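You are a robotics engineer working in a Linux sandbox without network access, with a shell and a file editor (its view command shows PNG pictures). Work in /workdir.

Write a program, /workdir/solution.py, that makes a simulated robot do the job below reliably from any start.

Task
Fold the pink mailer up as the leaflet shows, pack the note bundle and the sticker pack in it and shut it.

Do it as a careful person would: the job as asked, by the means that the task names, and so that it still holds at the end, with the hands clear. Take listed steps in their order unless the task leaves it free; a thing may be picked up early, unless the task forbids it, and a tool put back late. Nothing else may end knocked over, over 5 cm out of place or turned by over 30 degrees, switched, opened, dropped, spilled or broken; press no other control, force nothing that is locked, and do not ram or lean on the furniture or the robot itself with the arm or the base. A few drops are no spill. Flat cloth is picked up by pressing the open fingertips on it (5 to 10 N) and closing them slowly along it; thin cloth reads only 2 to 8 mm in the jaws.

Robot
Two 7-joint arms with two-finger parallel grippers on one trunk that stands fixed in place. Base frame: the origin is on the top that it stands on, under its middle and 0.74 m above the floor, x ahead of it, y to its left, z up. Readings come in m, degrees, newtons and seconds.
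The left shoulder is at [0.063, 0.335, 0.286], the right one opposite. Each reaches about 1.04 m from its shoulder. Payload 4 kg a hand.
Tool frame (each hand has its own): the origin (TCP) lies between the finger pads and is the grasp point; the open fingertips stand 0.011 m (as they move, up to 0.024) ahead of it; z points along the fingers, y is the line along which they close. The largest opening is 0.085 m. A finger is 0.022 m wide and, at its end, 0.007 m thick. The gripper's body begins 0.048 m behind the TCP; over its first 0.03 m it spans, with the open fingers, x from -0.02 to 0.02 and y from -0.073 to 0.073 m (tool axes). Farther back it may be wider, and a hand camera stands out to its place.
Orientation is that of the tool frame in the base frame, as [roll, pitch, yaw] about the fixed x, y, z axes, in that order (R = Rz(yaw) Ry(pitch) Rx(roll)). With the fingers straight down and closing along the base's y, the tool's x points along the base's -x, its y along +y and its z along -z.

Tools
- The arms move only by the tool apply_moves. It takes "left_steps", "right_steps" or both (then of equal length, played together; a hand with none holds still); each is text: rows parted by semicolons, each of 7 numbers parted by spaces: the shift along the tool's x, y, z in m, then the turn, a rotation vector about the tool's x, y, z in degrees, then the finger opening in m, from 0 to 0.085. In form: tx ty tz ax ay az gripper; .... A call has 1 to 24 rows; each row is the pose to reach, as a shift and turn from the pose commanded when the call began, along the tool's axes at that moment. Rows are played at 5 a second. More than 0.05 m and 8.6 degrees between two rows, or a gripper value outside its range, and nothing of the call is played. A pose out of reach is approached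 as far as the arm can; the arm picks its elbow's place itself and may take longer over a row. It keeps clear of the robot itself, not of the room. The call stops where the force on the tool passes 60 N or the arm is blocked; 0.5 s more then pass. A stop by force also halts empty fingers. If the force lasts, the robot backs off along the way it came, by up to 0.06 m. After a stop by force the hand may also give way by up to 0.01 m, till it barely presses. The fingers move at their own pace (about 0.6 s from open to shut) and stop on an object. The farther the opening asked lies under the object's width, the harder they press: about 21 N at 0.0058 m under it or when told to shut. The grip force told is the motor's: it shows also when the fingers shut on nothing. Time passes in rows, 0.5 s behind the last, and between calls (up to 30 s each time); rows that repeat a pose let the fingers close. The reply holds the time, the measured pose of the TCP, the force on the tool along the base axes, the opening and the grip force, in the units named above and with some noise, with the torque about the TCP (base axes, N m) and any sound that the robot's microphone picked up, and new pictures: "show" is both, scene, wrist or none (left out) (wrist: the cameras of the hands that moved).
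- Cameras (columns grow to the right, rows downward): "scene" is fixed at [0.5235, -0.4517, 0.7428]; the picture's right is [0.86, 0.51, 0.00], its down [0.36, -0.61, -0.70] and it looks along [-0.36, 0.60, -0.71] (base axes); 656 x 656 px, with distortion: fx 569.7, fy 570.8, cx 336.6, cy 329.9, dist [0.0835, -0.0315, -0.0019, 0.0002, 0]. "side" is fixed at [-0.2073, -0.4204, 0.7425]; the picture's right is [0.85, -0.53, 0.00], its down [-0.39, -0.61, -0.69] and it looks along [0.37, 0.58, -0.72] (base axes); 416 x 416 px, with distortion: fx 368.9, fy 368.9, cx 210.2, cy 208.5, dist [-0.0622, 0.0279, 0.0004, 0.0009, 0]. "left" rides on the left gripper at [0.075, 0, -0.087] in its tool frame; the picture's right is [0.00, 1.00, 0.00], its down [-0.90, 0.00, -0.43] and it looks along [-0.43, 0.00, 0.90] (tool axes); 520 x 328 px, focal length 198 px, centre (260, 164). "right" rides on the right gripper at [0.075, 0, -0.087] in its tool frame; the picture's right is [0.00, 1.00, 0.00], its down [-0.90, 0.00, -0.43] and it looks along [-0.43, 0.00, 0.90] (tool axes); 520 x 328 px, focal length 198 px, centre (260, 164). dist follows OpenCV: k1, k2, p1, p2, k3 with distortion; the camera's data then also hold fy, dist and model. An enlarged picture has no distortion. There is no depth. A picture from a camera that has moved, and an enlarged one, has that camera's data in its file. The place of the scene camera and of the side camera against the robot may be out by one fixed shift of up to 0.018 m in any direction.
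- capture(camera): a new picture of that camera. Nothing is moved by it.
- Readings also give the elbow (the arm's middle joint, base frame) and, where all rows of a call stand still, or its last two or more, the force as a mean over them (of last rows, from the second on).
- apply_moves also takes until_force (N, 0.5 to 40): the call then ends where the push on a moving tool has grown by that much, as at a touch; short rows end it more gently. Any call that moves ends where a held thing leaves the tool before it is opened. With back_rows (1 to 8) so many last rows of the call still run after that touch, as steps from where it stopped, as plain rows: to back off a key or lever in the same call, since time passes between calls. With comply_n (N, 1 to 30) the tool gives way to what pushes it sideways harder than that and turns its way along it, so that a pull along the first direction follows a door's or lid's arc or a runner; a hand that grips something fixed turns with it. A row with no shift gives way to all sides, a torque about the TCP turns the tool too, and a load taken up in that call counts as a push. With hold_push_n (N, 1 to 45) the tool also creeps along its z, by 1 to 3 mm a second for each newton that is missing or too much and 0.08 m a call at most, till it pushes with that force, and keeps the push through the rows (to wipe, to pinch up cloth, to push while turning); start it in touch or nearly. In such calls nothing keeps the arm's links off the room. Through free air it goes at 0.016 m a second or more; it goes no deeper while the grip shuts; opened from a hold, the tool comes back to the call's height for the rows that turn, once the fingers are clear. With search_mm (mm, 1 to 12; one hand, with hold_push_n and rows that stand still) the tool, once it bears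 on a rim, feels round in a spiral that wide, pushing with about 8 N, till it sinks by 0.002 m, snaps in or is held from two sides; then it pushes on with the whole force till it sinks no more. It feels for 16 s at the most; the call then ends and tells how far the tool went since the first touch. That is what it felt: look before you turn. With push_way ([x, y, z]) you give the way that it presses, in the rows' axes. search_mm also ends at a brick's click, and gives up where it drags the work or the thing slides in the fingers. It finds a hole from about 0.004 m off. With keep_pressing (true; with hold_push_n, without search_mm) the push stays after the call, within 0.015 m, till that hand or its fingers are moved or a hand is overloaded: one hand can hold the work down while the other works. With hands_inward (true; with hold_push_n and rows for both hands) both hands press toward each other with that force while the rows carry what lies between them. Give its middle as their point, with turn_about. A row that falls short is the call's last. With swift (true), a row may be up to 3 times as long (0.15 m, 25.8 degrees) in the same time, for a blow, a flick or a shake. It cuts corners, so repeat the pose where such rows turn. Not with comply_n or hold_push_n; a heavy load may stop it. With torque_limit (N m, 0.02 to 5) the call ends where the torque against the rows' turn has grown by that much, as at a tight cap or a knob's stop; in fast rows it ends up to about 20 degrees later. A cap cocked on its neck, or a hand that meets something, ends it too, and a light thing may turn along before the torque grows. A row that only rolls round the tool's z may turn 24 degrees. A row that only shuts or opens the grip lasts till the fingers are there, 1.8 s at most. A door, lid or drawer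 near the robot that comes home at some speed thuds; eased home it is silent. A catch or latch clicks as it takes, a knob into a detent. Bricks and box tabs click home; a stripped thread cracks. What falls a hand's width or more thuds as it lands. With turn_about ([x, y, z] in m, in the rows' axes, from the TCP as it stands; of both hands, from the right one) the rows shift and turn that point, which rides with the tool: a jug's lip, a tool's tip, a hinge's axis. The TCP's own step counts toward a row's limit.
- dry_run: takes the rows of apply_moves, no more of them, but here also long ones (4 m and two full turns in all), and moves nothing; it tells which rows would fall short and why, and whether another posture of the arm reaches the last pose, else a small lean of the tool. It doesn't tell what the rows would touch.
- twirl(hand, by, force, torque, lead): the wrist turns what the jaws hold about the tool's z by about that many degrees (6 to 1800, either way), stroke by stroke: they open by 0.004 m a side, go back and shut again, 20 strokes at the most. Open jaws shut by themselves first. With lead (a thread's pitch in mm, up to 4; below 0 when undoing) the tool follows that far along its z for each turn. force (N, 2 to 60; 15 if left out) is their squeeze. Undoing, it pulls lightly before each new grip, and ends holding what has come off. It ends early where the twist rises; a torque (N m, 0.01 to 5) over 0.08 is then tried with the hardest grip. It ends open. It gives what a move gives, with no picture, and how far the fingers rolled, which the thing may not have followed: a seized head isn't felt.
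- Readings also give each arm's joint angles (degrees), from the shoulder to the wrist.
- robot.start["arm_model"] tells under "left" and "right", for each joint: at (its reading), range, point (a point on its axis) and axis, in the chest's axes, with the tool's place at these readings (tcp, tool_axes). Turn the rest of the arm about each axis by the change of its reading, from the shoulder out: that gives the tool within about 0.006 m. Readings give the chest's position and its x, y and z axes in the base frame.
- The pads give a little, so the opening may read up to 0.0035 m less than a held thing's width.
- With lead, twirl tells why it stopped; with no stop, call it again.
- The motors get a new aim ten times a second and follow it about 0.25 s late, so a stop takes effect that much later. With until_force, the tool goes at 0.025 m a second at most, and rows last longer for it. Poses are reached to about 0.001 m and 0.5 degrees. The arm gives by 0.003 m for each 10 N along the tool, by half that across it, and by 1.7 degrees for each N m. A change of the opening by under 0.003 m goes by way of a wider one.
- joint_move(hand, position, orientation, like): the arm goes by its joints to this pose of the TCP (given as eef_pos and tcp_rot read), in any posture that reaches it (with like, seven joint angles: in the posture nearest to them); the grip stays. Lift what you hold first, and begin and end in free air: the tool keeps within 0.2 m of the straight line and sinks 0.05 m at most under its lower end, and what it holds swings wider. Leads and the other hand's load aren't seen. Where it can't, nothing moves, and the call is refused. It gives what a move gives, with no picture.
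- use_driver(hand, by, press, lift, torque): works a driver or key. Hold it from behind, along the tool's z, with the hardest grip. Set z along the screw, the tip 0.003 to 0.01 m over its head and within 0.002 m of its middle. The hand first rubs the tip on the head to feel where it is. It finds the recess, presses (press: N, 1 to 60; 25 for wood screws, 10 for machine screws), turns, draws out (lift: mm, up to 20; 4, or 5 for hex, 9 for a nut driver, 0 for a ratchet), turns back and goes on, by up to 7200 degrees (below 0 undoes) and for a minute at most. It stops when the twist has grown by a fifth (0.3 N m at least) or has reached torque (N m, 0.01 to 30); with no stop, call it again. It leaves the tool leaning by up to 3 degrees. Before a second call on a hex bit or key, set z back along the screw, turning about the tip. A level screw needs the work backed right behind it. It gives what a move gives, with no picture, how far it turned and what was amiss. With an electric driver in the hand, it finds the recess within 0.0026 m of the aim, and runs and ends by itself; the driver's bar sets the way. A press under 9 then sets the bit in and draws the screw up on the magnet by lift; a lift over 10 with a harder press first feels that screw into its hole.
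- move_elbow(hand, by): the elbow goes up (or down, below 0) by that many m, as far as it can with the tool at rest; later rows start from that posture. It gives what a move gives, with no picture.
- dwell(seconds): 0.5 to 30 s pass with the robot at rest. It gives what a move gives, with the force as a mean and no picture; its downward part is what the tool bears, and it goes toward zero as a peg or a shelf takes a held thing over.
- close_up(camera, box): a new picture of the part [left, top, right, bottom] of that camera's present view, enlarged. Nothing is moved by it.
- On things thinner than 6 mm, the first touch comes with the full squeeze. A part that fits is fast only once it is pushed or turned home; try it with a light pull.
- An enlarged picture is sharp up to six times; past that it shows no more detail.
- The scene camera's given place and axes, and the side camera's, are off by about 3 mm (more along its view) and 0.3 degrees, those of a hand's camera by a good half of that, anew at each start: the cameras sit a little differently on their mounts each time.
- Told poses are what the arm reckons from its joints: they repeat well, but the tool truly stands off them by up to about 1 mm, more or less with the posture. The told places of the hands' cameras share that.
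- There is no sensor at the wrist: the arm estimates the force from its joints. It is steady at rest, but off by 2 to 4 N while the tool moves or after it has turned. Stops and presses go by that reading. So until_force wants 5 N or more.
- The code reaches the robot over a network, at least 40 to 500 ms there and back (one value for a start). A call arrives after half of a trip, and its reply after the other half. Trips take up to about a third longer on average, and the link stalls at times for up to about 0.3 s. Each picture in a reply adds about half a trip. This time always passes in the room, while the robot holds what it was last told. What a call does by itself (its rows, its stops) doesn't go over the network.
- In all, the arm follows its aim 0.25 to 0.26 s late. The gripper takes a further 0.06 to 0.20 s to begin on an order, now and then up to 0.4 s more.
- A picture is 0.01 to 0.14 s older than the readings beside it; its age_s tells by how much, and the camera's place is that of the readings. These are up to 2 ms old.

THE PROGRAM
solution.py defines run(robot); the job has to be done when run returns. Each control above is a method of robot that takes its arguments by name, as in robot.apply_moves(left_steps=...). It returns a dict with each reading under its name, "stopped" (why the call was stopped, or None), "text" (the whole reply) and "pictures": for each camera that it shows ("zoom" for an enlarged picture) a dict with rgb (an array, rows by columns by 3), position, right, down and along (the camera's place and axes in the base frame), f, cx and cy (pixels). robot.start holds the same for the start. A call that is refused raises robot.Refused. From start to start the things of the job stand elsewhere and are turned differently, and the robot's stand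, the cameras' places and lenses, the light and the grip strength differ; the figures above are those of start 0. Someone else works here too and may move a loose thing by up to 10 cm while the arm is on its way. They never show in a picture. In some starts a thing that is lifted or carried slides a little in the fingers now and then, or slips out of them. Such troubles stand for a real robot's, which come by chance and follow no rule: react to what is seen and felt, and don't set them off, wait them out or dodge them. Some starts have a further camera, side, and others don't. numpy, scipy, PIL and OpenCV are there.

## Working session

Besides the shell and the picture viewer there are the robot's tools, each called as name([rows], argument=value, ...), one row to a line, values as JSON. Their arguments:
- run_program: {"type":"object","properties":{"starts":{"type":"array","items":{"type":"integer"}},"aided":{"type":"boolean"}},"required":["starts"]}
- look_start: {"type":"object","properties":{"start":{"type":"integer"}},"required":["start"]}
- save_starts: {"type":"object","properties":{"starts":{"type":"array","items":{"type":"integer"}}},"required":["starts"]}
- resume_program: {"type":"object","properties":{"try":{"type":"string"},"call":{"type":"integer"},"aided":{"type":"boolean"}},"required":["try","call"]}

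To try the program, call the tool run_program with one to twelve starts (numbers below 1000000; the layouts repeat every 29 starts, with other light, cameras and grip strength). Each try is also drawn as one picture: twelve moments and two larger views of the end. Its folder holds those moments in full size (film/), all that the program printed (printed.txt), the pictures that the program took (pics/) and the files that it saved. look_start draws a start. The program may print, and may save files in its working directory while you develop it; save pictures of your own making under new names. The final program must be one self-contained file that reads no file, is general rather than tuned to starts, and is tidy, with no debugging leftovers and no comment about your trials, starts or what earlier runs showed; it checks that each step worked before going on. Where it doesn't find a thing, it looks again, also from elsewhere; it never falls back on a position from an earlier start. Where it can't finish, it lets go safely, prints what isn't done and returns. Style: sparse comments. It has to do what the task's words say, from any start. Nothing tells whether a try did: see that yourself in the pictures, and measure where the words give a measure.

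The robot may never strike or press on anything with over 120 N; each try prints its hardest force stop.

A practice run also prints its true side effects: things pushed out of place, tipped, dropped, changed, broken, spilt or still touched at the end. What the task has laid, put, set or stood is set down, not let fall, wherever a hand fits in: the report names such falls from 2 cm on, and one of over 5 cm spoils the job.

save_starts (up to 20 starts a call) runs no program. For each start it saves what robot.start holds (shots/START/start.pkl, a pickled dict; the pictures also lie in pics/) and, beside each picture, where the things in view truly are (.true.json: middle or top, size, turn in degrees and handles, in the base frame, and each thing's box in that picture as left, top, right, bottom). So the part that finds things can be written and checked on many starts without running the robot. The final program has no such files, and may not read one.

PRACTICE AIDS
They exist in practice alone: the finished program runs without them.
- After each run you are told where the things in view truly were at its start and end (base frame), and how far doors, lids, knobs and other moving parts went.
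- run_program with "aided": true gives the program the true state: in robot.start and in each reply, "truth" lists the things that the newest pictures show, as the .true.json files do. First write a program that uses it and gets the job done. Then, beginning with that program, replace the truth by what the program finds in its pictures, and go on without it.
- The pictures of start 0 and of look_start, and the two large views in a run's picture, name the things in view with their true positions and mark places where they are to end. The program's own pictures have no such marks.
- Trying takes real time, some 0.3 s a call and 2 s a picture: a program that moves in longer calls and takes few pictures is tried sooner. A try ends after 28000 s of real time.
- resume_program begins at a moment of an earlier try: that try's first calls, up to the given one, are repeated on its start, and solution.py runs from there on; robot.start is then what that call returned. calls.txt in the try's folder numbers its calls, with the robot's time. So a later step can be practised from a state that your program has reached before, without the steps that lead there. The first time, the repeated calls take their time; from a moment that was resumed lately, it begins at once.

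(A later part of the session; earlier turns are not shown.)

```bash
cd /workdir && cat src/40_arms.py src/60_paths.py
```

```text
# ---------------------------------------------------------------- moving the arms

def mirrored(x, y, z, azimuth):
    return {hand: TABLE.pose((x, y * SIGN[hand], z), azimuth * SIGN[hand], width=85) for hand in HANDS}


REST = mirrored(280, 150, 210, 90)
AWAY = mirrored(330, 320, 240, 60)
FAR = mirrored(270, 520, 260, 40)
SURVEY = [mirrored(310, 190, 300, 10), mirrored(310, 190, 300, 110)]
LOAD = chain((-0.03, 0, 0.01), (0.03, 0, 0.01), 0.024, 4)


def blend(a, b, f):
    turn = Rotation.from_matrix(a.R.T @ b.R).as_rotvec()
    return Pose(a.p + f * (b.p - a.p), a.R @ Rotation.from_rotvec(f * turn).as_matrix(),
                a.width + f * (b.width - a.width))


def rows_between(a, b, step=0.045):
    turn = np.degrees(np.arccos(np.clip((np.trace(a.R.T @ b.R) - 1) / 2, -1, 1)))
    return max(np.linalg.norm(b.p - a.p) / step, turn / 8.2)


def swing(hand, a, b, roll, height, bulge, straight):
    """Rows that lift the fingertips to a height, go straight or round the shoulder and come down on b."""
    ends = []
    for pose, joint in ((a, roll), (b, posture(hand, b)[1])):
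        azimuth, lean = azimuth_and_lean(pose.R)
        w = pose.p - WRIST * pose.R[:, 2] - SHOULDER[hand]
        unwound = heading(w) - SIGN[hand] * joint
        ends.append([heading(w), np.hypot(*w[:2]), max(height, pose.tip[2]), unwound + wrap(azimuth - unwound),
                     *lean, pose.width, 180 * len(ends)])
    way = [a]
    for bearing, radius, level, azimuth, lx, ly, width, phase in np.linspace(*ends, 25):
        R = upright(azimuth, (lx, ly))
        wrist = SHOULDER[hand] + (radius + bulge * sin(phase)) * np.array([cos(bearing), sin(bearing), 0])
        pose = Pose(a.p + (b.p - a.p) * phase / 180 + X * bulge * sin(phase) if straight else wrist + WRIST * R[:, 2], R, width)
        way.append(pose.shifted(Z * (level - pose.tip[2])))
    way.append(b)
    cost = np.cumsum([0] + [rows_between(p, q) + 1e-9 for p, q in zip(way, way[1:])])
    marks = np.interp(np.linspace(0, cost[-1], int(cost[-1] * 1.02) + 2)[1:], cost, np.arange(len(way)))
    return [blend(way[int(m)], way[min(int(m) + 1, len(way) - 1)], m % 1) for m in marks]


def lack_of_room(gaps):
    """By how much a way comes nearer to something than 2 cm, or than its own ends are."""
    return np.clip(min(gaps[0], gaps[-1]) - 0.002, -0.008, 0.02) - min(gaps)


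class Arms:
    def __init__(self, robot):
        self.robot = robot
        self.reading = robot.start
        self.aim = {hand: self.measured(hand) for hand in HANDS}
        self.laden = None
        self.anchored = set()
        self.clicks = 0

    def measured(self, hand):
        R = Rotation.from_euler('xyz', self.reading[hand + '_tcp_rot'], degrees=True).as_matrix()
        return Pose(np.array(self.reading[hand + '_eef_pos']), R, float(np.clip(self.reading[hand + '_width'], 0, 0.085)))

    def force(self, hand):
        return np.array(self.reading[hand + '_wrist_force'])

    def resync(self, hands):
        for hand in hands:
            self.aim[hand] = self.measured(hand)._replace(width=self.aim[hand].width)

    def _play(self, rows, **options):
        for hand, poses in rows.items():
            p, R, _ = self.aim[hand]
            options[hand + '_steps'] = '; '.join(' '.join('%.5f' % v for v in (
                *R.T @ (pose.p - p), *Rotation.from_matrix(R.T @ pose.R).as_rotvec(degrees=True),
                np.clip(pose.width, 0, 0.085))) for pose in poses)
        self.reading = self.robot.apply_moves(**options)
        stop = self.reading['stopped']
        done = len(next(iter(rows.values())))
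        if stop:
            told = re.search(r'in row (\d+)', self.reading['text'])
            done = min(done, int(told.group(1))) if told else done
        for hand, poses in rows.items():
            self.aim[hand] = poses[done - 1]
        self.anchored -= set(rows)
        if stop:
            self.resync(set(HANDS) - self.anchored)
        self.clicks += self.reading['text'].partition('heard:')[2].partition('\n')[0].count('click')
        return done, stop

    def _rows(self, paths, step):
        rows = {hand: [self.aim[hand]] for hand in paths}
        for i in range(max(map(len, paths.values()))):
            legs = {hand: (rows[hand][-1], path[min(i, len(path) - 1)]) for hand, path in paths.items()}
            count = max(int(rows_between(a, b, step * MM) - 1e-6) + 1 for a, b in legs.values())
            for hand, (a, b) in legs.items():
                rows[hand] += [blend(a, b, (k + 1) / count) for k in range(count)]
        return {hand: poses[1:] for hand, poses in rows.items()}

    def move(self, paths, step=45, hold=0, **options):
        """Lead the hands through their poses in step with each other, by step mm a row; tells whether a touch ended it."""
        rows = self._rows({hand: [path] if isinstance(path, Pose) else path for hand, path in paths.items()}, step)
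        rows = {hand: poses + poses[-1:] * hold for hand, poses in rows.items()}
        stops = 0
        while any(rows.values()):
            still = {hand: [pose] for hand, pose in self.aim.items() if hand not in self.anchored}
            done, stop = self._play({hand: poses[:24] for hand, poses in rows.items()}, **options)
            if stop and 'left the tool' in str(stop) and stops < 8 and not self.laden:
                # Card that springs off a pad stops the call and slackens both hands.
                stops += 1
                rows = self._rows({**still, **{hand: poses[done - 1:] for hand, poses in rows.items()}}, step)
            elif stop and 'until_force' in options:
                return True
            elif stop:
                raise Trouble('a move was stopped: %s' % stop)
            elif 'out of reach' in self.reading['text']:
                self.resync(rows)
                raise OutOfReach('a hand fell short of its place')
            else:
                rows = {hand: poses[done:] for hand, poses in rows.items()}
        return False

    def grip(self, widths, hold=1):
        self.move({hand: self.aim[hand].opened(mm) for hand, mm in widths.items()}, hold=hold)

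    def wait(self, seconds):
        self.reading = self.robot.dwell(seconds=seconds)

    def anchor(self, hand, newtons):
        """Keep a hand pressing down till it is next moved, also when the other one is stopped."""
        aim = self.aim[hand]
        self._play({hand: [aim] * 3}, hold_push_n=newtons, push_way=(aim.R.T @ -Z).tolist(), keep_pressing=True)
        self.anchored = {hand}

    def route(self, hand, start, goal, obstacles, floor, laden=False):
        """The first swing that keeps clear, or else the clearest one, with its lack of room."""
        roll = self.reading[hand + '_joint angles'][6] if start is self.aim[hand] else posture(hand, start)[1]
        routes = []
        laden = laden or hand == self.laden
        load = LOAD if laden else LOAD[:0]
        for height, bulge in product((0.0, 0.07, 0.12, 0.18, 0.25), (0, 0.05, 0.1, 0.15) if laden else (0, 0.1)):
            rows = swing(hand, start, goal, roll, max(height, floor), bulge, laden)
            balls = [np.vstack([moving_balls(hand, pose), carried(load, pose)]) for pose in [start] + rows]
            balls = [b for ends in zip(balls, balls[1:]) for b in np.linspace(*ends, 4, endpoint=False)] + balls[-1:]
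            lack = max(lack_of_room([gap(b, group) for b in balls]) for group in obstacles)
            routes.append((max(lack, -MM * min(posture(hand, pose)[2] for pose in rows), 0), rows))
            if routes[-1][0] == 0:
                break
        return min(routes, key=lambda route: route[0])

    def _plans(self, goals, obstacles, floor):
        """Ways to the goals, each with its lack of room: together, in turn, or with one hand stepping aside first."""
        def in_turn(*legs):
            at, lack, moves = dict(self.aim), 0.0, []
            for hand, goal in legs:
                other = arm_balls(OTHER[hand], at[OTHER[hand]])
                route = self.route(hand, at[hand], goal, obstacles + [other], floor)
                at[hand], lack = goal, max(lack, route[0])
                moves.append({hand: route[1]})
            return lack, moves

        if len(goals) == 2:
            lacks, ways = zip(*(self.route(hand, self.aim[hand], goals[hand], obstacles, floor) for hand in HANDS))
            spare = [max(map(len, ways)) - len(way) for way in ways]
            for waits in ((0, 0), spare, (spare[0] + 6, 0), (0, spare[1] + 6)):
                left, right = ([self.aim[hand]] * (wait + 1) + way for hand, wait, way in zip(HANDS, waits, ways))
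                gaps = [gap(arm_balls('left', left[min(i, len(left) - 1)]), arm_balls('right', right[min(i, len(right) - 1)]))
                        for i in range(max(len(left), len(right)))]
                yield max(*lacks, lack_of_room(gaps)), [{'left': left[1:], 'right': right[1:]}]
        for order in permutations(goals.items()):
            yield in_turn(*order)
        ends = {**self.aim, **goals}
        for hand in HANDS:
            yield in_turn((hand, AWAY[hand]), (OTHER[hand], ends[OTHER[hand]]), (hand, ends[hand]))
        for out, back in product(permutations(AWAY.items()), permutations(ends.items())):
            yield in_turn(*out, *back)

    def travel(self, goals, obstacles, floor):
        self.resync(goals)
        best = (np.inf, [])
        for plan in self._plans(goals, [FIXTURES] + obstacles, floor):
            best = min(best, plan, key=lambda p: p[0] + 0.001 * len(p[1]))
            if best[0] <= 0.003:
                break
        if best[0] > 0.008:
            raise OutOfReach('there is no clear way for the hands')
        for paths in best[1]:
            self.move(paths)
        self.resync(goals)


# ---------------------------------------------------------------- finger paths

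FRONT_SPOT = Frame(0.185, 0.07, -31)
BACK_SPOT = Frame(0.196, 0.07, -15)
WORK_SPOT = Frame(0.225, 0.0, 90)
FLAT_LANE = [Frame(0.115, -0.02, -75), Frame(0.13, 0.02, -52), Frame(0.205, 0.055, 0), Frame(0.21, 0.02, 60)]
RAISED_LANE = [Frame(0.2, 0.085, 25), Frame(0.25, 0.07, 62)]
PAD = 11
WALL_REST = 90


def nudge(frame, outward, across, away, z, lean=0, sideways=0):
    """Shut fingers whose inner tip edge stands so far away along outward, leaning outward and sideways."""
    out = np.array(outward, float)
    side = np.abs(out[::-1])
    tip = out * (away + PAD * cos(lean)) + side * across
    return frame.pose((*tip, z - PAD * sin(lean) + 6.5 * abs(sin(sideways))), heading(out), out * lean + side * sideways)


def edge_lift(finger, hinge, length, top=50):
    """Press on the cut edge of a flat panel and carry it up by friction; then drop back under the raised edge."""
    edge, radius = hinge + length, length - 8
    lift = [finger(edge + 5, -1.5)] + [finger(hinge + radius, -1.5)] * 3
    lift += [finger(hinge + radius * cos(a), radius * sin(a) - 1) for a in (5, *range(10, top + 1, 10))]
    return finger(edge + 7, 12), lift, [finger(edge + 5, 40), finger(edge + 5, 1.5), finger(edge - 4, 1.5)]


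def front_wall_paths(frame, across, sideways):
    def finger(away, z, lean=0):
        return nudge(frame, (0, -1), across, away, z, lean, sideways)

    def at(a):
        radius = np.interp(a, (28, 68), (50, 42))
        return finger(56 + radius * cos(a), radius * sin(a), min(30, a / 3))

    fold = [at(a) for a in range(28, 149, 10)]
    return (*edge_lift(finger, 56, 56.3), fold, [at(a) for a in (145, 130, 115, 105, 97, 90, 80, 70)] + [finger(85, 75, 20)])


def back_wall_paths(frame):
    """Raising the lid by its end gives the back wall enough of a set for the finger to get behind it."""
    def finger(away, z, lean=0):
        return nudge(frame, (0, 1), 0, away, z, lean, 10 + lean / 5)

    def at(a, radius=42):
        return finger(57 + radius * cos(a), radius * sin(a), 35)

    ready, lift, under = edge_lift(finger, 222.4, 50)
    scoop = [finger(262, 12, 10), finger(256, 28, 22), finger(240, 55, 35)]
    scoop += [at(a, np.interp(a, (30, 40, 100), (160, 153, 165))) for a in range(30, 101, 10)]
    # Back down along the same arc, or the hand would catch on the flap's edge.
    behind = [at(a, 165) for a in range(85, 9, -15)]
    fold = [at(a) for a in range(40, 141, 10)] + [finger(20, 19.5, 30)]
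    return ready, lift, under + scoop, behind + fold, [at(a) for a in (138, 125, 110, 95, 80)] + [at(32, 86), at(28, 128)]


def front_ear_paths(frame, side):
    def finger(x, y):
        return frame.pose((side * x, -y, 9), -90, (side * 20, -12))

    fold = [finger(*v) for v in ((124, 64), (122, 48), (115, 33), (105, 23), (93, 17), (80, 14), (67, 15), (58, 19), (50, 27))]
    return finger(122, 92), fold, [finger(x, 25) for x in (65, 100)] + [finger(125, 10)]


def back_ear_paths(frame, side):
    """The hand leans out of the way of the lid's wing and meets the ear low down, so that the wall stays up."""
    def finger(x, y, outward, forward):
        return frame.pose((side * x, y, 3.6 + PAD * sin(outward) + 6.5 * sin(forward)), 90 - side * 90,
                          (side * outward, -forward))

    behind = [finger(*v) for v in ((150, 20, 22, 22), (160, 60, 25, 33), (158, 100, 25, 38), (134, 100, 25, 37))]
    fold = [finger(*v) for v in ((134, 80, 25, 33), (134, 62, 25, 31), (131, 48, 24, 29), (124, 36, 22, 26), (114, 27, 19, 23),
                                 (104, 21, 15, 21), (94, 18, 12, 20), (80, 17, 11, 18), (66, 20, 11, 17), (57, 26, 11, 15),
                                 (52, 33, 11, 15))]
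    return behind, fold, [finger(x, 25, 11, 15) for x in (80, 102)] + [finger(125, 20, 11, 15)]


def squaring_path(frame, side):
    """Dab both ears in; then stroke down their sloping top edges, which draws the back and front walls upright."""
    dabs = [(118, -22, 70), (118, -22, 30), (84, -22, 30), (102, -22, 30), (116, 20, 30), (84, 24, 30), (102, 24, 30), (102, 30, 68)]
    strokes = [(86, y, z) for y, z in ((30, 68), (30, 57.5), (-2, 38.5), (-2, 60), (-30, 70), (-30, 59.5), (2, 40.5), (2, 75))]
    return [frame.pose((side * x, y, z), 90 - side * 90, (0, -12)) for x, y, z in dabs + strokes]


def astride(frame, side, x, z, width, lean=0, bow=46):
    """Fingers across a side wall, the outer one's lowest corner at x, z; the wrist leans outward and bows forward."""
    R = rot(Y, side * lean) @ upright(-90, (0, -bow))
    tip = (side * (x - width / 2 * cos(lean)), 23, z + width / 2 * sin(lean)) - PAD * R[:, 0]
    return frame.pose(tip, *azimuth_and_lean(R), width)


def side_wall_paths(frame, side):
    """The leading fingertip rolls the inner wall up and over; the other one comes down outside the outer wall.

    That one must keep the wall just short of upright: leaning in, it turns the ears under the inner wall, which jams.
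    """
    def finger(away, z):
        return nudge(frame, (side, 0), 0, away, z, 0, -16)

    def rolling(outer, slope, reach, lean=20, width=0):
        x = 85.7 + 61.9 * cos(outer) + reach * cos(slope) + 7.3 * sin(slope)
        z = 0.8 + 61.9 * sin(outer) + reach * sin(slope) - 7.3 * cos(slope)
        x, z = x + 6 * cos(lean) - 6.5 * sin(lean), max(z - 2 - 6 * sin(lean) - 6.5 * cos(lean), 4)
        return astride(frame, side, x + width * cos(lean), z - width * sin(lean), width, lean, 25)

    ready, lift, under = edge_lift(finger, 146, 55.7, 60)
    roll = [rolling(*v) for v in ((6, 42, 47), (15, 62, 42), (30, 90, 41), (42, 115, 41, 26, 16), (54, 137, 40, 32, 36),
                                  (68, 157, 36, 36, 50))]
    over = [astride(frame, side, *v) for v in ((99, 44, 40, 32, 25), (94, 45, 32, 27, 25), (88.5, 47, 32, 24, 25),
                                               (88, 47, 32, 10, 25), (88, 45, 32), (88, 24, 32), (90, 20, 24), (90, 16, 16))]
    return ready, lift, [under[0], rolling(0, 25, 78), rolling(0, 13, 71), rolling(0, 25, 50)], roll, over


def latch_paths(frame, side):
    """Astride the double wall and bowing far forward, the hand bears on its top with the palm."""
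    press = [astride(frame, side, 88.5, z, 11) for z in (14, -5)]
    return press, astride(frame, side, 86.7, -5, 6.4), [astride(frame, side, 90.5, z, 14) for z in (21, 72)]


def base_hold(frame, side):
    return frame.pose((-side * 48, -3, THICK), 90 + side * 90, (-side * 10, -9))


def ear_hold_path(frame, side):
    """A fingertip on the far back ear keeps the back wall upright, so that the near ear lies low under the fold."""
    return [frame.pose((-side * x, y, z), 90 + side * 90, (-side * 6, -12))
            for x, y, z in ((52, -3, 70), (84, 32, 70), (84, 32, 57), (84, 18, 47))]


def glide(a, b, lane):
    """Frames from a to b, by way of those in the lane whose turn lies between theirs."""
    vias = [frame for frame in lane if min(a.yaw, b.yaw) + 8 < frame.yaw < max(a.yaw, b.yaw) - 8]
    stops = [a, *sorted(vias, key=lambda frame: abs(frame.yaw - a.yaw)), b]
    return [Frame(*v) for p, q in zip(stops, stops[1:]) for v in np.linspace(p, q, 6, endpoint=False)] + [b]


def peg(hand, frame, play=0):
    """Shut fingers that stand on the table in an inside corner of the flat blank, leaning over it to spare the elbow."""
    x, y = {'left': (-86 - play, 229 + play), 'right': (113 + 1.7 * play, 118 + play / 2)}[hand]
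    for lean in range(0, 36):
        pose = frame.pose((x, y, PAD * sin(lean) - 1.5), 90 - 90 * SIGN[hand], (SIGN[hand] * lean, 0))
        if np.linalg.norm(pose.backed(WRIST / MM).p - SHOULDER[hand]) > 0.27:
            break
    return pose


class Grasp(NamedTuple):
    hand: str
    width: float
    pick: Pose
    put: Pose
    wait: Pose


def item_grip(place, width, along, across, floor=0):
    """Fingers at two sides of an item, with the wrist leaning along and across them."""
    z = floor + 4.5 + PAD * abs(sin(along)) + width / 2 * abs(sin(across))
    return place.pose((0, 0, z), 0, (along, across), width)


def wing_grip(frame, side, gape, wing, width, lean=None):
    """Fingers astride a wing from above; gape is the lid's angle from shut."""
    R, t = placements({'back': WALL_REST, 'lid': 180 - WALL_REST - gape, ('wing', side): wing})['wing', side]
    tip = on_panel((R, t), (side * (77.5 + 29), 112.9 + 71)) + Y * max(0, gape - 82) / 4
    return frame.pose(tip, 90 - side * (90 + wing), (0, gape - 90 if lean is None else lean), width)


def rim_hold(frame):
    return frame.pose((92, 0, 58), 0, (6, -12))


def lid_fingers(frame, front_tip, width):
    return frame.pose((-25, *(front_tip + width / 2 * np.array([cos(10), sin(10)]))), 180, (0, -10), width)


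def on_flap(frame, gape, flap, reach, width):
    """Open fingers over the lid, the front one so far down the flap's outer face."""
    slope = gape - flap
    clear = 0.8 + 6.5 * max(0, sin(slope + 10))
    return lid_fingers(frame, (56 - 109.5 * cos(gape) - reach * cos(slope) + clear * sin(slope),
                               57.7 + 109.5 * sin(gape) + reach * sin(slope) + clear * cos(slope)), width)


def lid_paths(frame):
    return [on_flap(frame, gape, 0, -14, 70) for gape in (60, 52, 45)], [on_flap(frame, gape, 0, -14, 70) for gape in (35, 24, 12, 1)]


def flap_crease_paths(frame, edge_z):
    """A push on the flap's free edge buckles the lid at the flap's crease."""
    def finger(away, z):
        return nudge(frame, (0, -1), -10, away, z, 0, -14)

    z = edge_z - 13
    return finger(116, 75), [finger(108, z), finger(88, z), finger(68, max(z / 2 + 30, 60)), finger(46, 60)], [finger(75, 62), finger(105, 75)]


def tuck_paths(frame):
    """The front fingertip folds the flap under; the rear one brings the lid down and then strokes it shut."""
    tuck = [on_flap(frame, *v) for v in ((31, 55, 38, 70), (31, 75, 34, 64), (30, 95, 30, 56), (30, 115, 26, 50),
                                         (24, 114, 25, 50), (18, 108, 23, 50))]
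    return tuck[0].raised(30), tuck + [lid_fingers(frame, tip, 56) for tip in ((-72, 59), (-88, 50), (-90, 47))]
```

```bash
cd /workdir && cat src/65_choose.py src/dev.py exp/a1.py
```

```text
# ---------------------------------------------------------------- choosing hands and places

def best_of(choices):
    choices = list(choices)
    if not choices:
        raise Trouble('no hand has room for it')
    return max(choices, key=lambda choice: choice[0])


def choose_front_wall(frame):
    """The hand that lifts the front wall, the other one's hold on the base, and the lifting paths."""
    wall = np.vstack([card_balls(frame, {'front': a}, ['front']) for a in (110, 125, 142, 160)])
    pushes = []
    for hand, across, sideways in product(HANDS, (-25, 25, -55, 55), (0, -10, 10, -20, 20)):
        paths = front_wall_paths(frame, across, sideways)
        key = [paths[0], *paths[3][::3]]
        pushes.append((comfort(hand, key) - abs(sideways) / 50 - abs(across) / 200 - 3 * sprawl(key), hand, across, paths, key))
    best = (-np.inf,)
    for merit, hand, across, paths, key in sorted(pushes, key=lambda push: -push[0]):
        pusher = np.vstack([arm_balls(hand, pose) for pose in key])
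        for x, azimuth, lx, ly in product((0.3, 1), range(0, 360, 30), (0, -15, 15), (0, 10)):
            cost = np.hypot(lx, ly) / 100
            if merit + 1 - cost > best[0]:
                hold = frame.pose((x * across, 24, THICK), azimuth, (lx, ly))
                balls = arm_balls(OTHER[hand], hold)
                ease = min(comfort(OTHER[hand], [hold]), gap(balls, pusher) / 0.03, gap(balls, wall) / 0.008)
                cost += 5 * max(0, SIGN[hand] * (hold.backed(200).p[1] - paths[0].backed(200).p[1]))
                best = best_of([best, (merit + ease - cost, hand, hold, paths)])
    return best[1:]


def choose_carry(frames):
    """The hand that leads the blank through these frames by its front wall, and its path."""
    grips = []
    for hand, x, azimuth, lean in product(HANDS, (-30, 30, -60, 60), (0, 180), (0, -12, 12, -24, 24)):
        path = [frame.pose((x, -56.8, 26), azimuth, (lean, 0)) for frame in frames]
        grips.append((comfort(hand, [path[0].opened(36)] + path[::2]) - abs(lean) / 100 - abs(x) / 500, hand, path))
    return best_of(grips)[1:]


def sweep(frame):
    """Balls that cover the table wherever the blank and the fingers will pass."""
    flat = glide(frame, BACK_SPOT, FLAT_LANE)
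    balls = [card_balls(at, {})[::2] for at in flat]
    balls += [card_balls(at, {'back': 90, 'front': 90})[::2] for at in glide(BACK_SPOT, WORK_SPOT, RAISED_LANE)]
    fingers = [(frame if frame.yaw > -40 else FRONT_SPOT).at([(x, -130, 10) for x in (-55, 0, 55)]), BACK_SPOT.at([(0, 285, 10)]),
               WORK_SPOT.at([(side * x, y, 10) for side in (1, -1) for x, y in ((215, 0), (160, 100), (125, -90))])]
    return np.vstack(balls + [np.c_[points, np.full(len(points), 0.018)] for points in fingers])


def grasps(name, place, turns, targets, around):
    """Ways to move an item, best first; the hand may be turned against it by any of turns.

    A target is a place, the lean across it, its floor's height, what stands around it and a cost.
    """
    def ease(hand, pose, near):
        opened = pose.opened(pose.width / MM + 24)
        return min(comfort(hand, [opened, opened.backed(50)]), gap(hand_balls(opened), near) / 0.012,
                   gap(arm_balls(hand, pose), waiting[hand][-1][1]) / 0.03) - 3 * sprawl([opened])

    waiting = {hand: [(spot[OTHER[hand]], arm_balls(OTHER[hand], spot[OTHER[hand]])) for spot in (AWAY, FAR)] for hand in HANDS}
    ways = []
    for hand, along, turn in product(HANDS, (0, 12, -12, 21, -21, 30, -30), turns):
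        width = ITEMS[name][turn % 180 == 0]
        picks = [(item_grip(place.within(0, 0, turn), width, along, across), abs(across) / 30) for across in (0, -7, 7, -14, 14)]
        merit, pick = best_of((ease(hand, pose, around) - cost - abs(along) / 100, pose) for pose, cost in picks)
        best = (-1.0,)
        for target, across, floor, near, cost in targets if merit > -1 and width < 65 else ():
            if 1 - cost > best[0]:
                put = item_grip(target.within(0, 0, turn % 180), width, along, across, floor)
                best = best_of([best, (ease(hand, put, near) - cost - rows_between(pick, put, 1) / 200, put)])
        if len(best) > 1:
            ways.append((merit + best[0] + min(merit, best[0]) - width / 100, hand, width, pick, best[1]))
    for _, hand, width, pick, put in sorted(ways, key=lambda way: -way[0]):
        arm = np.vstack([arm_balls(hand, pose) for pose in (pick.raised(50), put.raised(50))])
        yield Grasp(hand, width, pick, put, best_of((min(gap(arm, balls), 0.05), pose) for pose, balls in waiting[hand])[1])
np.set_printoptions(precision=4,suppress=True,linewidth=200)
import pickle
N0=0; FINE=0
LOG=open('log.txt','w')
def log(*a):
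    print(*a,file=LOG); LOG.flush()
_print=print
def print(*a,file=None):
    _print(*a,file=LOG)
NAMES={'front wall':'front','back wall':'back','lid':'lid','tuck flap':'flap'}
for _s,_w in ((1,'right'),(-1,'left')):
    for _a,_b in (('front ear','front ear'),('back ear','back ear'),('lid wing','wing'),('outer wall','outer'),('wall top','rim'),('inner wall','inner')): NAMES[_w+' '+_a]=(_b,_s)
def short(k): return k if isinstance(k,str) else ''.join(w[0] for w in k[0].split())+'-+'[k[1]>0]
class Spy:
    def __init__(s,robot):
        s.r=robot; s.start=robot.start; s.Refused=robot.Refused; s.T={}; s.n=0; s.cams=dict(robot.start.get('pictures') or {}); s.note(robot.start)
    def note(s,r):
        s.now={t['name'].replace('pink mailer ',''):t for t in r.get('truth',[])}; s.T.update(s.now); return r
    def __getattr__(s,k):
        def f(**kw):
            r=s.note(getattr(s.r,k)(**kw)); s.n+=1
            if k=='apply_moves':
                extra=[l for l in r['text'].split('\n') if l and not l.startswith(('left_','right_','chest','time_s','left joints allow','right joints allow','stops so far'))]
                if extra: log('   >>',s.n,extra)
            return r
        return f
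    def frame(s):
        t=s.T['pink mailer']; f=Frame(*t['centre'][:2],t['yaw']); ang=s.angles(); pl=placements(ang); A=[(0,0)]; B=[t['centre'][:2]]
        for n,t in s.now.items():
            if n in NAMES and 'ear' not in n and 'wing' not in n:
                p=PANELS[NAMES[n]]
                if p.parent=='base' or abs(pl[p.parent][0][2,2]-1)<1e-3 and t['pivot'][2]<0.004: A.append(np.array(p.outward)*p.hinge*MM); B.append(t['pivot'][:2])
        if len(A)<3: return f
        A=np.array(A)@[1,1j]; B=np.array(B)@[1,1j]; r=((B-B.mean())*np.conj(A-A.mean())).sum(); r/=abs(r); c=B.mean()-r*A.mean()
        return Frame(c.real,c.imag,np.degrees(np.angle(r)))
    def angles(s): return {NAMES[n]:t['now'] for n,t in s.T.items() if n in NAMES}
class DevJob(Job):
    def __init__(s,robot):
        s.spy=Spy(robot); super().__init__(s.spy); s.cam='scene'
    def zoom(s,cam,at,size):
        if cam in HANDS:
            p,R,_=s.arms.measured(cam); A=R@CAMERA_AXES; c=dict(position=p+R@CAMERA_AT,right=A[:,0],down=A[:,1],along=A[:,2],f=197.8,cx=260,cy=164); W,H=520,328
        else:
            if cam not in s.spy.cams: s.spy.cams[cam]=s.spy.capture(camera=cam)['pictures'][cam]
            c=s.spy.cams[cam]; H,W=c['rgb'].shape[:2]
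        d=np.array(at)-c['position']; z=d@c['along']; u=c['f']*(d@c['right'])/z+c['cx']; v=c['f']*(d@c['down'])/z+c['cy']; r=c['f']*size/z
        s.spy.close_up(camera=cam,box=[int(max(0,u-r)),int(max(0,v-r)),int(min(W,u+r)),int(min(H,v+r))])
    def truth(s):
        s.frame=s.spy.frame(); s.angles=s.spy.angles(); s.items={k:Frame(*s.spy.T[k]['centre'][:2],s.spy.T[k]['yaw']) for k in ITEMS if k in s.spy.T}
    def look(s,tag=None):
        import inspect as I
        tag=tag or '/'.join(f.function for f in I.stack()[1:4])
        rec=dict(tag=tag,call=s.spy.n+N0,frame=s.frame and tuple(s.frame),angles=dict(s.angles),unsure=set(s.unsure),items={k:tuple(v) for k,v in s.items.items()},hands={h:tuple(s.arms.measured(h)) for h in HANDS},pics={})
        for cam in ('left','right','scene'):
            c=dict(s.spy.capture(camera=cam)['pictures'][cam]); c['rgb']=cv2.imencode('.png',c['rgb'])[1]; rec['pics'][cam]=c
        s.truth(); s.unsure=set(); rec.update(T=dict(s.spy.T),tframe=tuple(s.frame),tangles=dict(s.angles),titems={k:tuple(v) for k,v in s.items.items()})
        pickle.dump(rec,open('look%03d.pkl'%rec['call'],'wb'))
        s.check('LOOK '+tag.split('/')[0])
        I=[(k[0],np.round(s.spy.T[k]['centre'],3).tolist(),s.spy.T[k]['yaw'],s.spy.T[k].get('tilt')) for k in s.items]
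        if I!=getattr(s,'lastI',0): log('    items',I); s.lastI=I
    def is_bare(s,name,spot):
        l,w=ITEMS[name]; P=spot.at([(a*(l/2+15),b*(w/2+35),0) for a in(1,-1) for b in (1,-1)]); ok=np.zeros(4,bool)
        for c in s.survey_pics:
            d=P-c['position']; z=d@c['along']; u=(c['f']*(d@c['right'])/z+c['cx']).astype(int); v=(c['f']*(d@c['down'])/z+c['cy']).astype(int); H,W=c['rgb'].shape[:2]
            r,g,b=c['rgb'][v.clip(0,H-1),u.clip(0,W-1)].T.astype(float); ok|=(u>=0)&(u<W)&(v>=0)&(v<H)&(((g>1.12*r)&(g>40))|((r>1.2*g)&(b>0.8*g)&(r>80)))
        return (ok|(np.linalg.norm(P[:,:2]-s.items[name][:2],axis=1)<0.06)).all()
    def achieve(s,what,*a):
        log('==',what); super().achieve(what,*a)
    def check(s,tag,pic=0,at=(0,30,60),size=0.17):
        if pic: s.zoom(s.cam if pic==1 else pic,s.spy.frame().at(at),size)
        f=s.spy.frame(); a=s.arms; HIDE=lambda n,t: abs(t.get('now',0))<1.5 or (abs(t['now']-90)<6.5 and any(w in n for w in ('ear','outer','inner','wall top'))); m=s.spy.T['pink mailer']
        log(s.spy.n+N0,tag,'t%.0f'%a.reading['time_s'],*[f"{h[0]}{np.round(f.local(a.measured(h).tip)).astype(int)} F{np.round(a.force(h)@rot(Z,f.yaw)).astype(int)} w{a.reading[h+'_width']*1000:.1f}" for h in HANDS],'(%.0f %.0f %.1f z%.0f t%s)'%(f.x*1000,f.y*1000,f.yaw,m['centre'][2]*1000,m['tilt']),' '.join(('%s=%.1f' if FINE else '%s=%.0f')%(short(NAMES.get(n,n)),t['now']) for n,t in sorted(s.spy.now.items()) if not HIDE(n,t)))
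    def joints(s): log('   J',*[np.round(s.arms.reading[h+'_joint angles']).astype(int) for h in HANDS])
    def travel(s,goals,*a,**k):
        super().travel(goals,*a,**k)
def run(robot):
    import traceback
    try: main(DevJob(robot))
    except Exception: log(traceback.format_exc()[-900:])
def A(j,s=1,tag=''):
    a=j.spy.angles(); f=j.spy.frame(); h=HANDS[s<0]; m=j.arms.measured(h)
    log(j.spy.n+N0,tag,f.local(m.tip).round().astype(int),'w%.0f'%(m.width*1e3),'g%.0f'%j.arms.reading[h+'_finger_force'],(j.arms.force(h)@rot(Z,f.yaw)).round().astype(int),' '.join('%s=%.0f'%(short(k),a[k]) for k in ['front','back']+[(n,s) for n in ('front ear','back ear','outer','rim','inner')]),'(%.1f %.1f %.1f)'%(f.x*1e3,f.y*1e3,f.yaw))
def B(j,h,keys,tag=''):
    a=j.spy.angles(); f=j.spy.frame(); m=j.arms.measured(h)
    log(j.spy.n+N0,tag,f.local(m.tip).round(1),(j.arms.force(h)@rot(Z,f.yaw)).round().astype(int),' '.join('%s=%.0f'%(short(k),a[k]) for k in keys),'(%.1f %.1f %.1f)'%(f.x*1e3,f.y*1e3,f.yaw))
def resume(j):
    for c in ('scene','left','right'): j.spy.capture(camera=c)
    j.truth()
def main(j):
    j.survey_pics=[]
    for poses in SURVEY:
        j.frame=None; j.travel(poses,0.2); j.look('survey')
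        j.survey_pics+=[dict(c,rgb=cv2.imdecode(c['rgb'],1)) for c in pickle.load(open('look%03d.pkl'%(j.spy.n-3),'rb'))['pics'].values()]
    for step in j.steps(): j.achieve(*step)
    log('DONE')
```

```bash
cd /workdir && cat src/70_job.py
```

```text
# ---------------------------------------------------------------- the job

TRIES = 5
CREASE_TIME = 14
LID = ['lid', 'flap', ('wing', 1), ('wing', -1)]


class Job:
    def __init__(self, robot):
        self.arms = Arms(robot)
        self.frame = None
        self.angles = {}
        self.unsure = set()
        self.items = {}
        self.latched = set()
        self.spurned = []

    def steps(self):
        """Each step's name, the test that it is done, and the way to do it."""
        for name in ITEMS:
            yield 'clear the %s out of the way' % name, partial(self.is_clear, name), partial(self.clear_away, name)
        yield 'raise the front wall', lambda: self.angle('front') > 58, self.raise_front_wall
        yield 'raise the back wall', lambda: self.angle('back') > 58, self.raise_back_wall
        for side, word in SIDES:
            yield 'fold in the %s ears' % word, partial(self.ears_are_in, side), partial(self.fold_ears, side)
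        for side, word in SIDES[::-1]:
            yield 'lock the %s side wall' % word, partial(self.side_is_locked, side), partial(self.roll_side, side)
        for name in ITEMS:
            yield 'pack the ' + name, partial(self.is_packed, name), partial(self.pack, name)
        yield 'lower the lid with its wings inside', self.lid_is_down, self.lower_lid
        yield 'tuck in the flap', self.is_shut, self.tuck_flap

    def achieve(self, what, done, act):
        for _ in range(TRIES):
            if done():
                return
            try:
                act()
            except Trouble as trouble:
                print('While trying to %s: %s.' % (what, trouble))
                self.let_go()
            self.inspect()
        if not done():
            raise Stuck('could not ' + what)

    def angle(self, name):
        return self.angles.get(name, 0.0)

    def gape(self):
        return 180 - self.angle('back') - self.angle('lid')

    def is_clear(self, name):
        return gap(item_balls(name, self.items[name]), sweep(self.frame)) > 0.004

    def ears_are_in(self, side):
        return min(self.angle(('front ear', side)), self.angle(('back ear', side))) > 50

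    def side_is_locked(self, side):
        return side in self.latched and self.angle(('outer', side)) > 78

    def is_packed(self, name):
        balls = item_balls(name, self.items[name])
        return bool((np.abs(self.frame.local(balls[:, :3])[:, :2] - (0, 3)) < (68, 46)).all())

    def lid_is_down(self):
        return self.gape() < 35 and min(self.angle(('wing', side)) for side in (1, -1)) > 70

    def is_shut(self):
        return self.gape() < 4 and self.angle('flap') > 70

    def expect(self, angles):
        self.angles.update(angles)
        self.unsure.update(angles)

    def obstacles(self, but=None):
        return [card_balls(self.frame, self.angles)] + [item_balls(*item) for item in self.items.items() if item[0] != but]

    def travel(self, goals, floor=0.035, but=None):
        self.arms.travel(goals, self.obstacles(but) if self.frame else [], floor)

    def inspect(self):
        self.travel(REST, 0.08)
        self.look()

    def arrive(self, goals):
        """Go to where a step begins, and see that the mailer still lies as the step was planned."""
        planned = self.frame
        self.travel(goals)
        self.look()
        if self.frame.offset(planned) > 7:
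            raise Trouble('the mailer has moved')
        self.frame = planned

    def let_go(self):
        arms = self.arms
        arms.resync(HANDS)
        if arms.laden and arms.measured(arms.laden).width > 0.038:
            pose = arms.aim[arms.laden]
            arms.move({arms.laden: pose.raised(8 - pose.tip[2] / MM)}, step=8, until_force=10)
        arms.laden = None
        for hand in HANDS:
            pose = arms.measured(hand)
            if pose.tip[2] < 0.16:
                pose = pose.opened(min(85, pose.width / MM + 12))
                arms.move({hand: [pose, pose, pose.backed(70)]}, step=15)

    def pin(self, hand, ready, hold, approach=()):
        way = [*approach, hold.raised(12)]
        self.arrive({hand: ready, OTHER[hand]: way[0]})
        if approach:
            self.arms.move({OTHER[hand]: way[1:]}, step=20)
        self.arms.move({hand: ready, OTHER[hand]: hold.pressing(30)}, step=6)
        self.check('pinned')
        if abs(self.arms.measured(OTHER[hand]).tip[2] - hold.tip[2] - 0.001) > 0.005:
            raise Trouble('the holding finger met something else than the card')
        self.arms.anchor(OTHER[hand], 38)

    def turn_blank(self):
        """Turn the flat blank between two fingertips, till its front wall is clear of the robot."""
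        frames = glide(self.frame, FRONT_SPOT, FLAT_LANE)
        self.arrive({hand: peg(hand, self.frame, 7).raised(15) for hand in HANDS})
        self.arms.move({hand: [peg(hand, self.frame, 7), peg(hand, self.frame)] for hand in HANDS}, step=6)
        self.check('pegs')
        self.arms.move({hand: [peg(hand, frame) for frame in frames] for hand in HANDS}, step=12)
        self.check('turned')
        self.frame = FRONT_SPOT
        self.arms.move({hand: [peg(hand, FRONT_SPOT, 4), peg(hand, FRONT_SPOT, 4).raised(30)] for hand in HANDS})

    def carry_blank(self, spot, lane):
        arms = self.arms
        hand, path = choose_carry(glide(self.frame, spot, lane))
        top = self.frame.at((0, -56.3 * cos(self.angle('front')), 0)) - self.frame.at((0, 0, 0))
        over = path[0].opened(36).shifted(0.7 * top)
        self.arrive({hand: over.raised(42), OTHER[hand]: AWAY[OTHER[hand]]})
        arms.move({hand: [over, path[0].opened(20), path[0]]}, step=25, hold=3)
        self.check('grip')
        if arms.measured(hand).width < 0.0008:
            raise Trouble('the fingers missed the front wall')
        arms.move({hand: path[1:]}, step=20)
        self.check('carried')
        self.frame = spot
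        arms.grip({hand: 25})
        arms.move({hand: path[-1].opened(25).raised(45)})

    def bring_to(self, spot, lane):
        self.achieve('bring the mailer within reach', lambda: self.frame.offset(spot) < 16, partial(self.carry_blank, spot, lane))

    def raise_front_wall(self):
        self.achieve('turn the blank', lambda: self.frame.yaw > -40, self.turn_blank)
        arms = self.arms
        hand, hold, (ready, lift, under, fold, leave) = choose_front_wall(self.frame)
        self.pin(hand, ready, hold)
        self.expect({'front': 80})
        arms.move({hand: lift}, step=5)
        self.check('lift')
        arms.move({hand: under}, step=20)
        arms.move({hand: fold})
        arms.wait(CREASE_TIME)
        self.check('over')
        arms.move({hand: leave})
        arms.move({OTHER[hand]: hold.raised(25)})

    def raise_back_wall(self):
        self.bring_to(BACK_SPOT, FLAT_LANE)
        arms = self.arms
        ready, lift, scoop, fold, leave = back_wall_paths(self.frame)
        *approach, hold = (self.frame.pose(tip, -90, (24, -16)) for tip in ((10, -4, 80), (2, -4, 18), (0, -29, 4.5)))
        self.pin('left', ready, hold, approach)
        self.expect({'back': 82, 'lid': -22, 'flap': 16, 'front': 82})
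        arms.move({'left': lift}, step=5)
        self.check('lift')
        arms.move({'left': scoop}, step=20, hold=15)
        self.check('scoop')
        arms.move({'left': fold[:7]}, step=15)
        self.check('behind')
        arms.move({'left': fold[7:]}, step=15)
        arms.wait(CREASE_TIME)
        self.check('over')
        arms.move({'left': leave[:-2]}, step=5)
        arms.move({'left': leave[-2:]}, step=20)
        arms.move({'right': [hold.raised(12), *approach[::-1]]}, step=20)

    def fold_ears(self, side):
        self.bring_to(WORK_SPOT, RAISED_LANE)
        arms, hand = self.arms, HANDS[side < 0]
        hold = base_hold(self.frame, side)
        ready, fold, leave = front_ear_paths(self.frame, side)
        self.pin(hand, ready, hold)
        self.expect({('front ear', side): 78, ('back ear', side): 78})
        arms.move({hand: fold}, hold=15)
        self.check('ear')
        arms.move({hand: leave}, step=8)
        behind, fold, leave = back_ear_paths(self.frame, side)
        arms.move({hand: behind}, step=25)
        arms.move({hand: fold}, step=15, hold=15)
        self.check('ear')
        arms.move({hand: leave}, step=8)
        arms.move({OTHER[hand]: hold.raised(25)})

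    def roll_side(self, side):
        self.bring_to(WORK_SPOT, RAISED_LANE)
        arms, hand = self.arms, HANDS[side < 0]
        hold = base_hold(self.frame, side)
        ready, lift, under, roll, _ = side_wall_paths(self.frame, side)
        strokes = squaring_path(self.frame, side)
        raised = self.angle(('outer', side)) > 30
        self.pin(hand, roll[2] if raised else strokes[0], hold)
        if not raised:
            arms.move({hand: strokes}, step=10)
            self.check('squared')
            if self.angle(('inner', side)) + self.angle(('outer', side)) < 15:
                arms.move({hand: [ready.raised(60), ready]})
                self.expect({('inner', side): 28})
                arms.move({hand: lift}, step=5)
                self.check('lift')
            arms.move({hand: under[0].raised(30)}, step=20)
            self.look()
            if self.angle(('inner', side)) + self.angle(('outer', side)) < 15:
                raise Trouble('its edge did not come up')
        _, _, under, roll, over = side_wall_paths(self.frame, side)
        self.expect({(name, side): 90 for name in ('outer', 'rim', 'inner', 'front ear', 'back ear')})
        arms.move({hand: roll[2:] if raised else under + roll}, step=10)
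        arms.move({hand: over}, step=6)
        self.check('roll')
        press, seated, leave = latch_paths(self.frame, side)
        arms.clicks = 0
        arms.move({hand: press[0]}, hold=1)
        if -side not in self.latched:
            arms.move({OTHER[hand]: ear_hold_path(self.frame, side)}, step=10)
            self.check('earhold')
        arms.move({hand: press[1]}, step=5, hold=1)
        for _ in range(14):
            arms.move({hand: [seated.opened(0)] * 4 + [seated.opened(12)] * 3})
            self.check('latch')
            if arms.clicks >= 2:
                break
        arms.move({hand: leave}, step=15)
        if arms.clicks >= 2:
            self.latched.add(side)
        arms.move({OTHER[hand]: arms.aim[OTHER[hand]].raised(33)})

    def choose_grasp(self, name, turns, targets, clearance):
        around = np.vstack(self.obstacles(name))
        for grasp in grasps(name, self.items[name], turns, targets, around[around[:, 2] > 0.004]):
            obstacles = [FIXTURES, around, arm_balls(OTHER[grasp.hand], grasp.wait)]
            if (all(rows_between(grasp.pick, pose, 0.02) > 1 for pose in self.spurned) and self.arms.route(
                    grasp.hand, grasp.pick.raised(25), grasp.put.raised(clearance), obstacles, 0.035, True)[0] < 0.004):
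                return grasp

    def move_item(self, name, grasp, clearance):
        def check_hold():
            if abs(arms.measured(hand).width / MM - width) > 4.5:
                raise Trouble('it is not in the fingers')

        arms, planned = self.arms, self.items[name]
        hand, width, pick, put, wait = grasp
        try:
            self.arrive({hand: pick.opened(80).backed(50), OTHER[hand]: wait})
            place = self.items[name]
            if place._replace(yaw=planned.yaw).offset(planned) > 10 or abs(wrap(2 * (place.yaw - planned.yaw))) > 16:
                raise Trouble('it has moved')
            pick = pick.shifted((place.x - planned.x, place.y - planned.y, 0))
            arms.move({hand: [pick.opened(width + 24).backed(25), pick.opened(width + 20)]}, step=10)
        except OutOfReach:
            self.spurned.append(grasp.pick)
            raise
        arms.grip({hand: width - 14}, hold=2)
        self.check('gripped')
        check_hold()
        arms.laden = hand
        arms.move({hand: pick.opened(width - 14).raised(25)}, step=8)
        check_hold()
        self.travel({hand: put.opened(width - 14).raised(clearance)}, but=name)
        self.check('carried')
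        check_hold()
        if arms.move({hand: put.opened(width - 14).raised(-1)}, step=5, until_force=12):
            if arms.aim[hand].p[2] - put.p[2] > 0.012:
                arms.move({hand: put.opened(width - 14).raised(clearance)}, step=10)
                self.travel({hand: pick.opened(width - 14).raised(25)}, but=name)
                raise Trouble('it met something on the way down')
        self.check('down')
        arms.laden = None
        arms.grip({hand: width + 7}, hold=2)
        self.items[name] = Frame(*put.tip[:2], heading(put.R[:, 0]) + 90 * (width != ITEMS[name][1]))
        arms.move({hand: put.opened(width + 7).backed(clearance + 10)}, step=12)

    def clear_away(self, name):
        place, others = self.items[name], np.vstack([item_balls(*item) for item in self.items.items() if item[0] != name])
        busy, targets = sweep(self.frame), []
        for x, y in product(np.arange(0.14, 0.33, 0.02), np.arange(-0.46, 0.47, 0.02)):
            if abs(y) > 0.22 and gap(np.array([[x, y, 0, 0.045]]), np.vstack([busy, others])) > 0:
                for yaw in range(0, 180, 30):
                    spot = Frame(x, y, yaw)
                    balls = item_balls(name, spot)
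                    if gap(balls, busy) > 0.016 and gap(balls, others) > 0.025 and self.is_bare(name, spot):
                        targets += [(spot.within(0, 0, turn), 0, 0, others, np.hypot(x - place.x, y - place.y) / 2)
                                    for turn in (0, 180)]
        grasp = self.choose_grasp(name, (0, 90, 180, 270), sorted(targets, key=lambda target: target[-1]), 28)
        if not grasp:
            raise Stuck('no hand has room to move the ' + name)
        self.move_item(name, grasp, 28)

    def pack(self, name):
        self.bring_to(WORK_SPOT, RAISED_LANE)
        inside = [self.frame.local((*place[:2], 0))[0] for other, place in self.items.items() if other != name and self.is_packed(other)]
        lid = card_balls(self.frame, self.angles, LID)
        targets = [(self.frame.within(half * 33, 4, turn * 90), half * turn * 12, THICK, lid, 0)
                   for half, turn in product((1, -1), (1, -1)) if all(half * x <= 0 for x in inside)]
        grasp = self.choose_grasp(name, (0, 180), targets, 78)
        if grasp:
            self.move_item(name, grasp, 78)
        else:
            self.clear_away(name)

    def lower_lid(self):
        def both(*stages):
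            return {hand: [wing_grip(frame.within(0, 20 * np.clip((82 - stage[0]) / 38, 0, 1), 0), SIGN[hand], *stage)
                           for stage in stages] for hand in HANDS}

        def leave_wing(hand):
            arms.grip({hand: 28})
            out = arms.aim[hand].shifted(0.04 * (Z - arms.aim[hand].R[:, 2]) / 1.85)
            arms.move({hand: [out, out.shifted(Y * 0.075 * SIGN[hand])]}, step=20)

        self.bring_to(WORK_SPOT, RAISED_LANE)
        arms, frame, gape = self.arms, self.frame, self.gape()
        self.arrive({hand: poses[0].raised(45) for hand, poses in both((gape, 0, 64, -8)).items()})
        arms.move(both((gape, 0, 64, -8), (gape, 0, 24, -8)))
        self.check('astride')
        arms.move(both(*[(g, 0, width, -8) for g, width in np.linspace((gape, 17), (82, 0), 4)]), step=5, hold=2)
        self.check('upright')
        if min(arms.measured(hand).width for hand in HANDS) < 0.0008:
            raise Trouble('the fingers missed a wing')
        arms.move(both(*[(82, wing, 0) for wing in range(8, 97, 8)], *[(g, 92, 0) for g in np.linspace(80, 44, 8)]))
        self.check('lowered')
        self.frame = frame.within(0, 20, 0)
        self.expect({'lid': 48, 'flap': 16, ('wing', 1): 88, ('wing', -1): 88})
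        hold, press = lid_paths(self.frame)
        leave_wing('right')
        self.travel({'right': hold[0]})
        arms.move({'right': hold}, step=8)
        self.check('top')
        leave_wing('left')
        self.check('out')
        arms.move({'right': press}, step=6, hold=15)
        self.check('pressed')
        self.angles['lid'] = 82
        arms.move({'right': press[-1].raised(40)}, step=10)

    def tuck_flap(self):
        arms, hold = self.arms, rim_hold(self.frame)
        ready = flap_crease_paths(self.frame, 0)[0]
        self.pin('right', ready, hold)
        _, push, leave = flap_crease_paths(self.frame, on_panel(placements(self.angles)['flap'], (0, 272.5))[2])
        arms.move({'right': push}, step=5, hold=12)
        self.check('creased')
        arms.move({'right': leave}, step=6)
        self.expect({'lid': 62, 'flap': 60})
        ready, tuck = tuck_paths(self.frame)
        self.travel({'right': ready})
        self.look()
        if self.angle('flap') < 42:
            raise Trouble('the flap did not take a crease')
        self.expect({'lid': 93, 'flap': 86})
        arms.move({'right': tuck[:4]}, step=5)
        self.check('folded')
        arms.move({'right': tuck[4:]}, step=5, hold=15)
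        self.check('shut')
        arms.move({'right': tuck[-1].raised(40), 'left': hold.raised(30)}, step=10)
```

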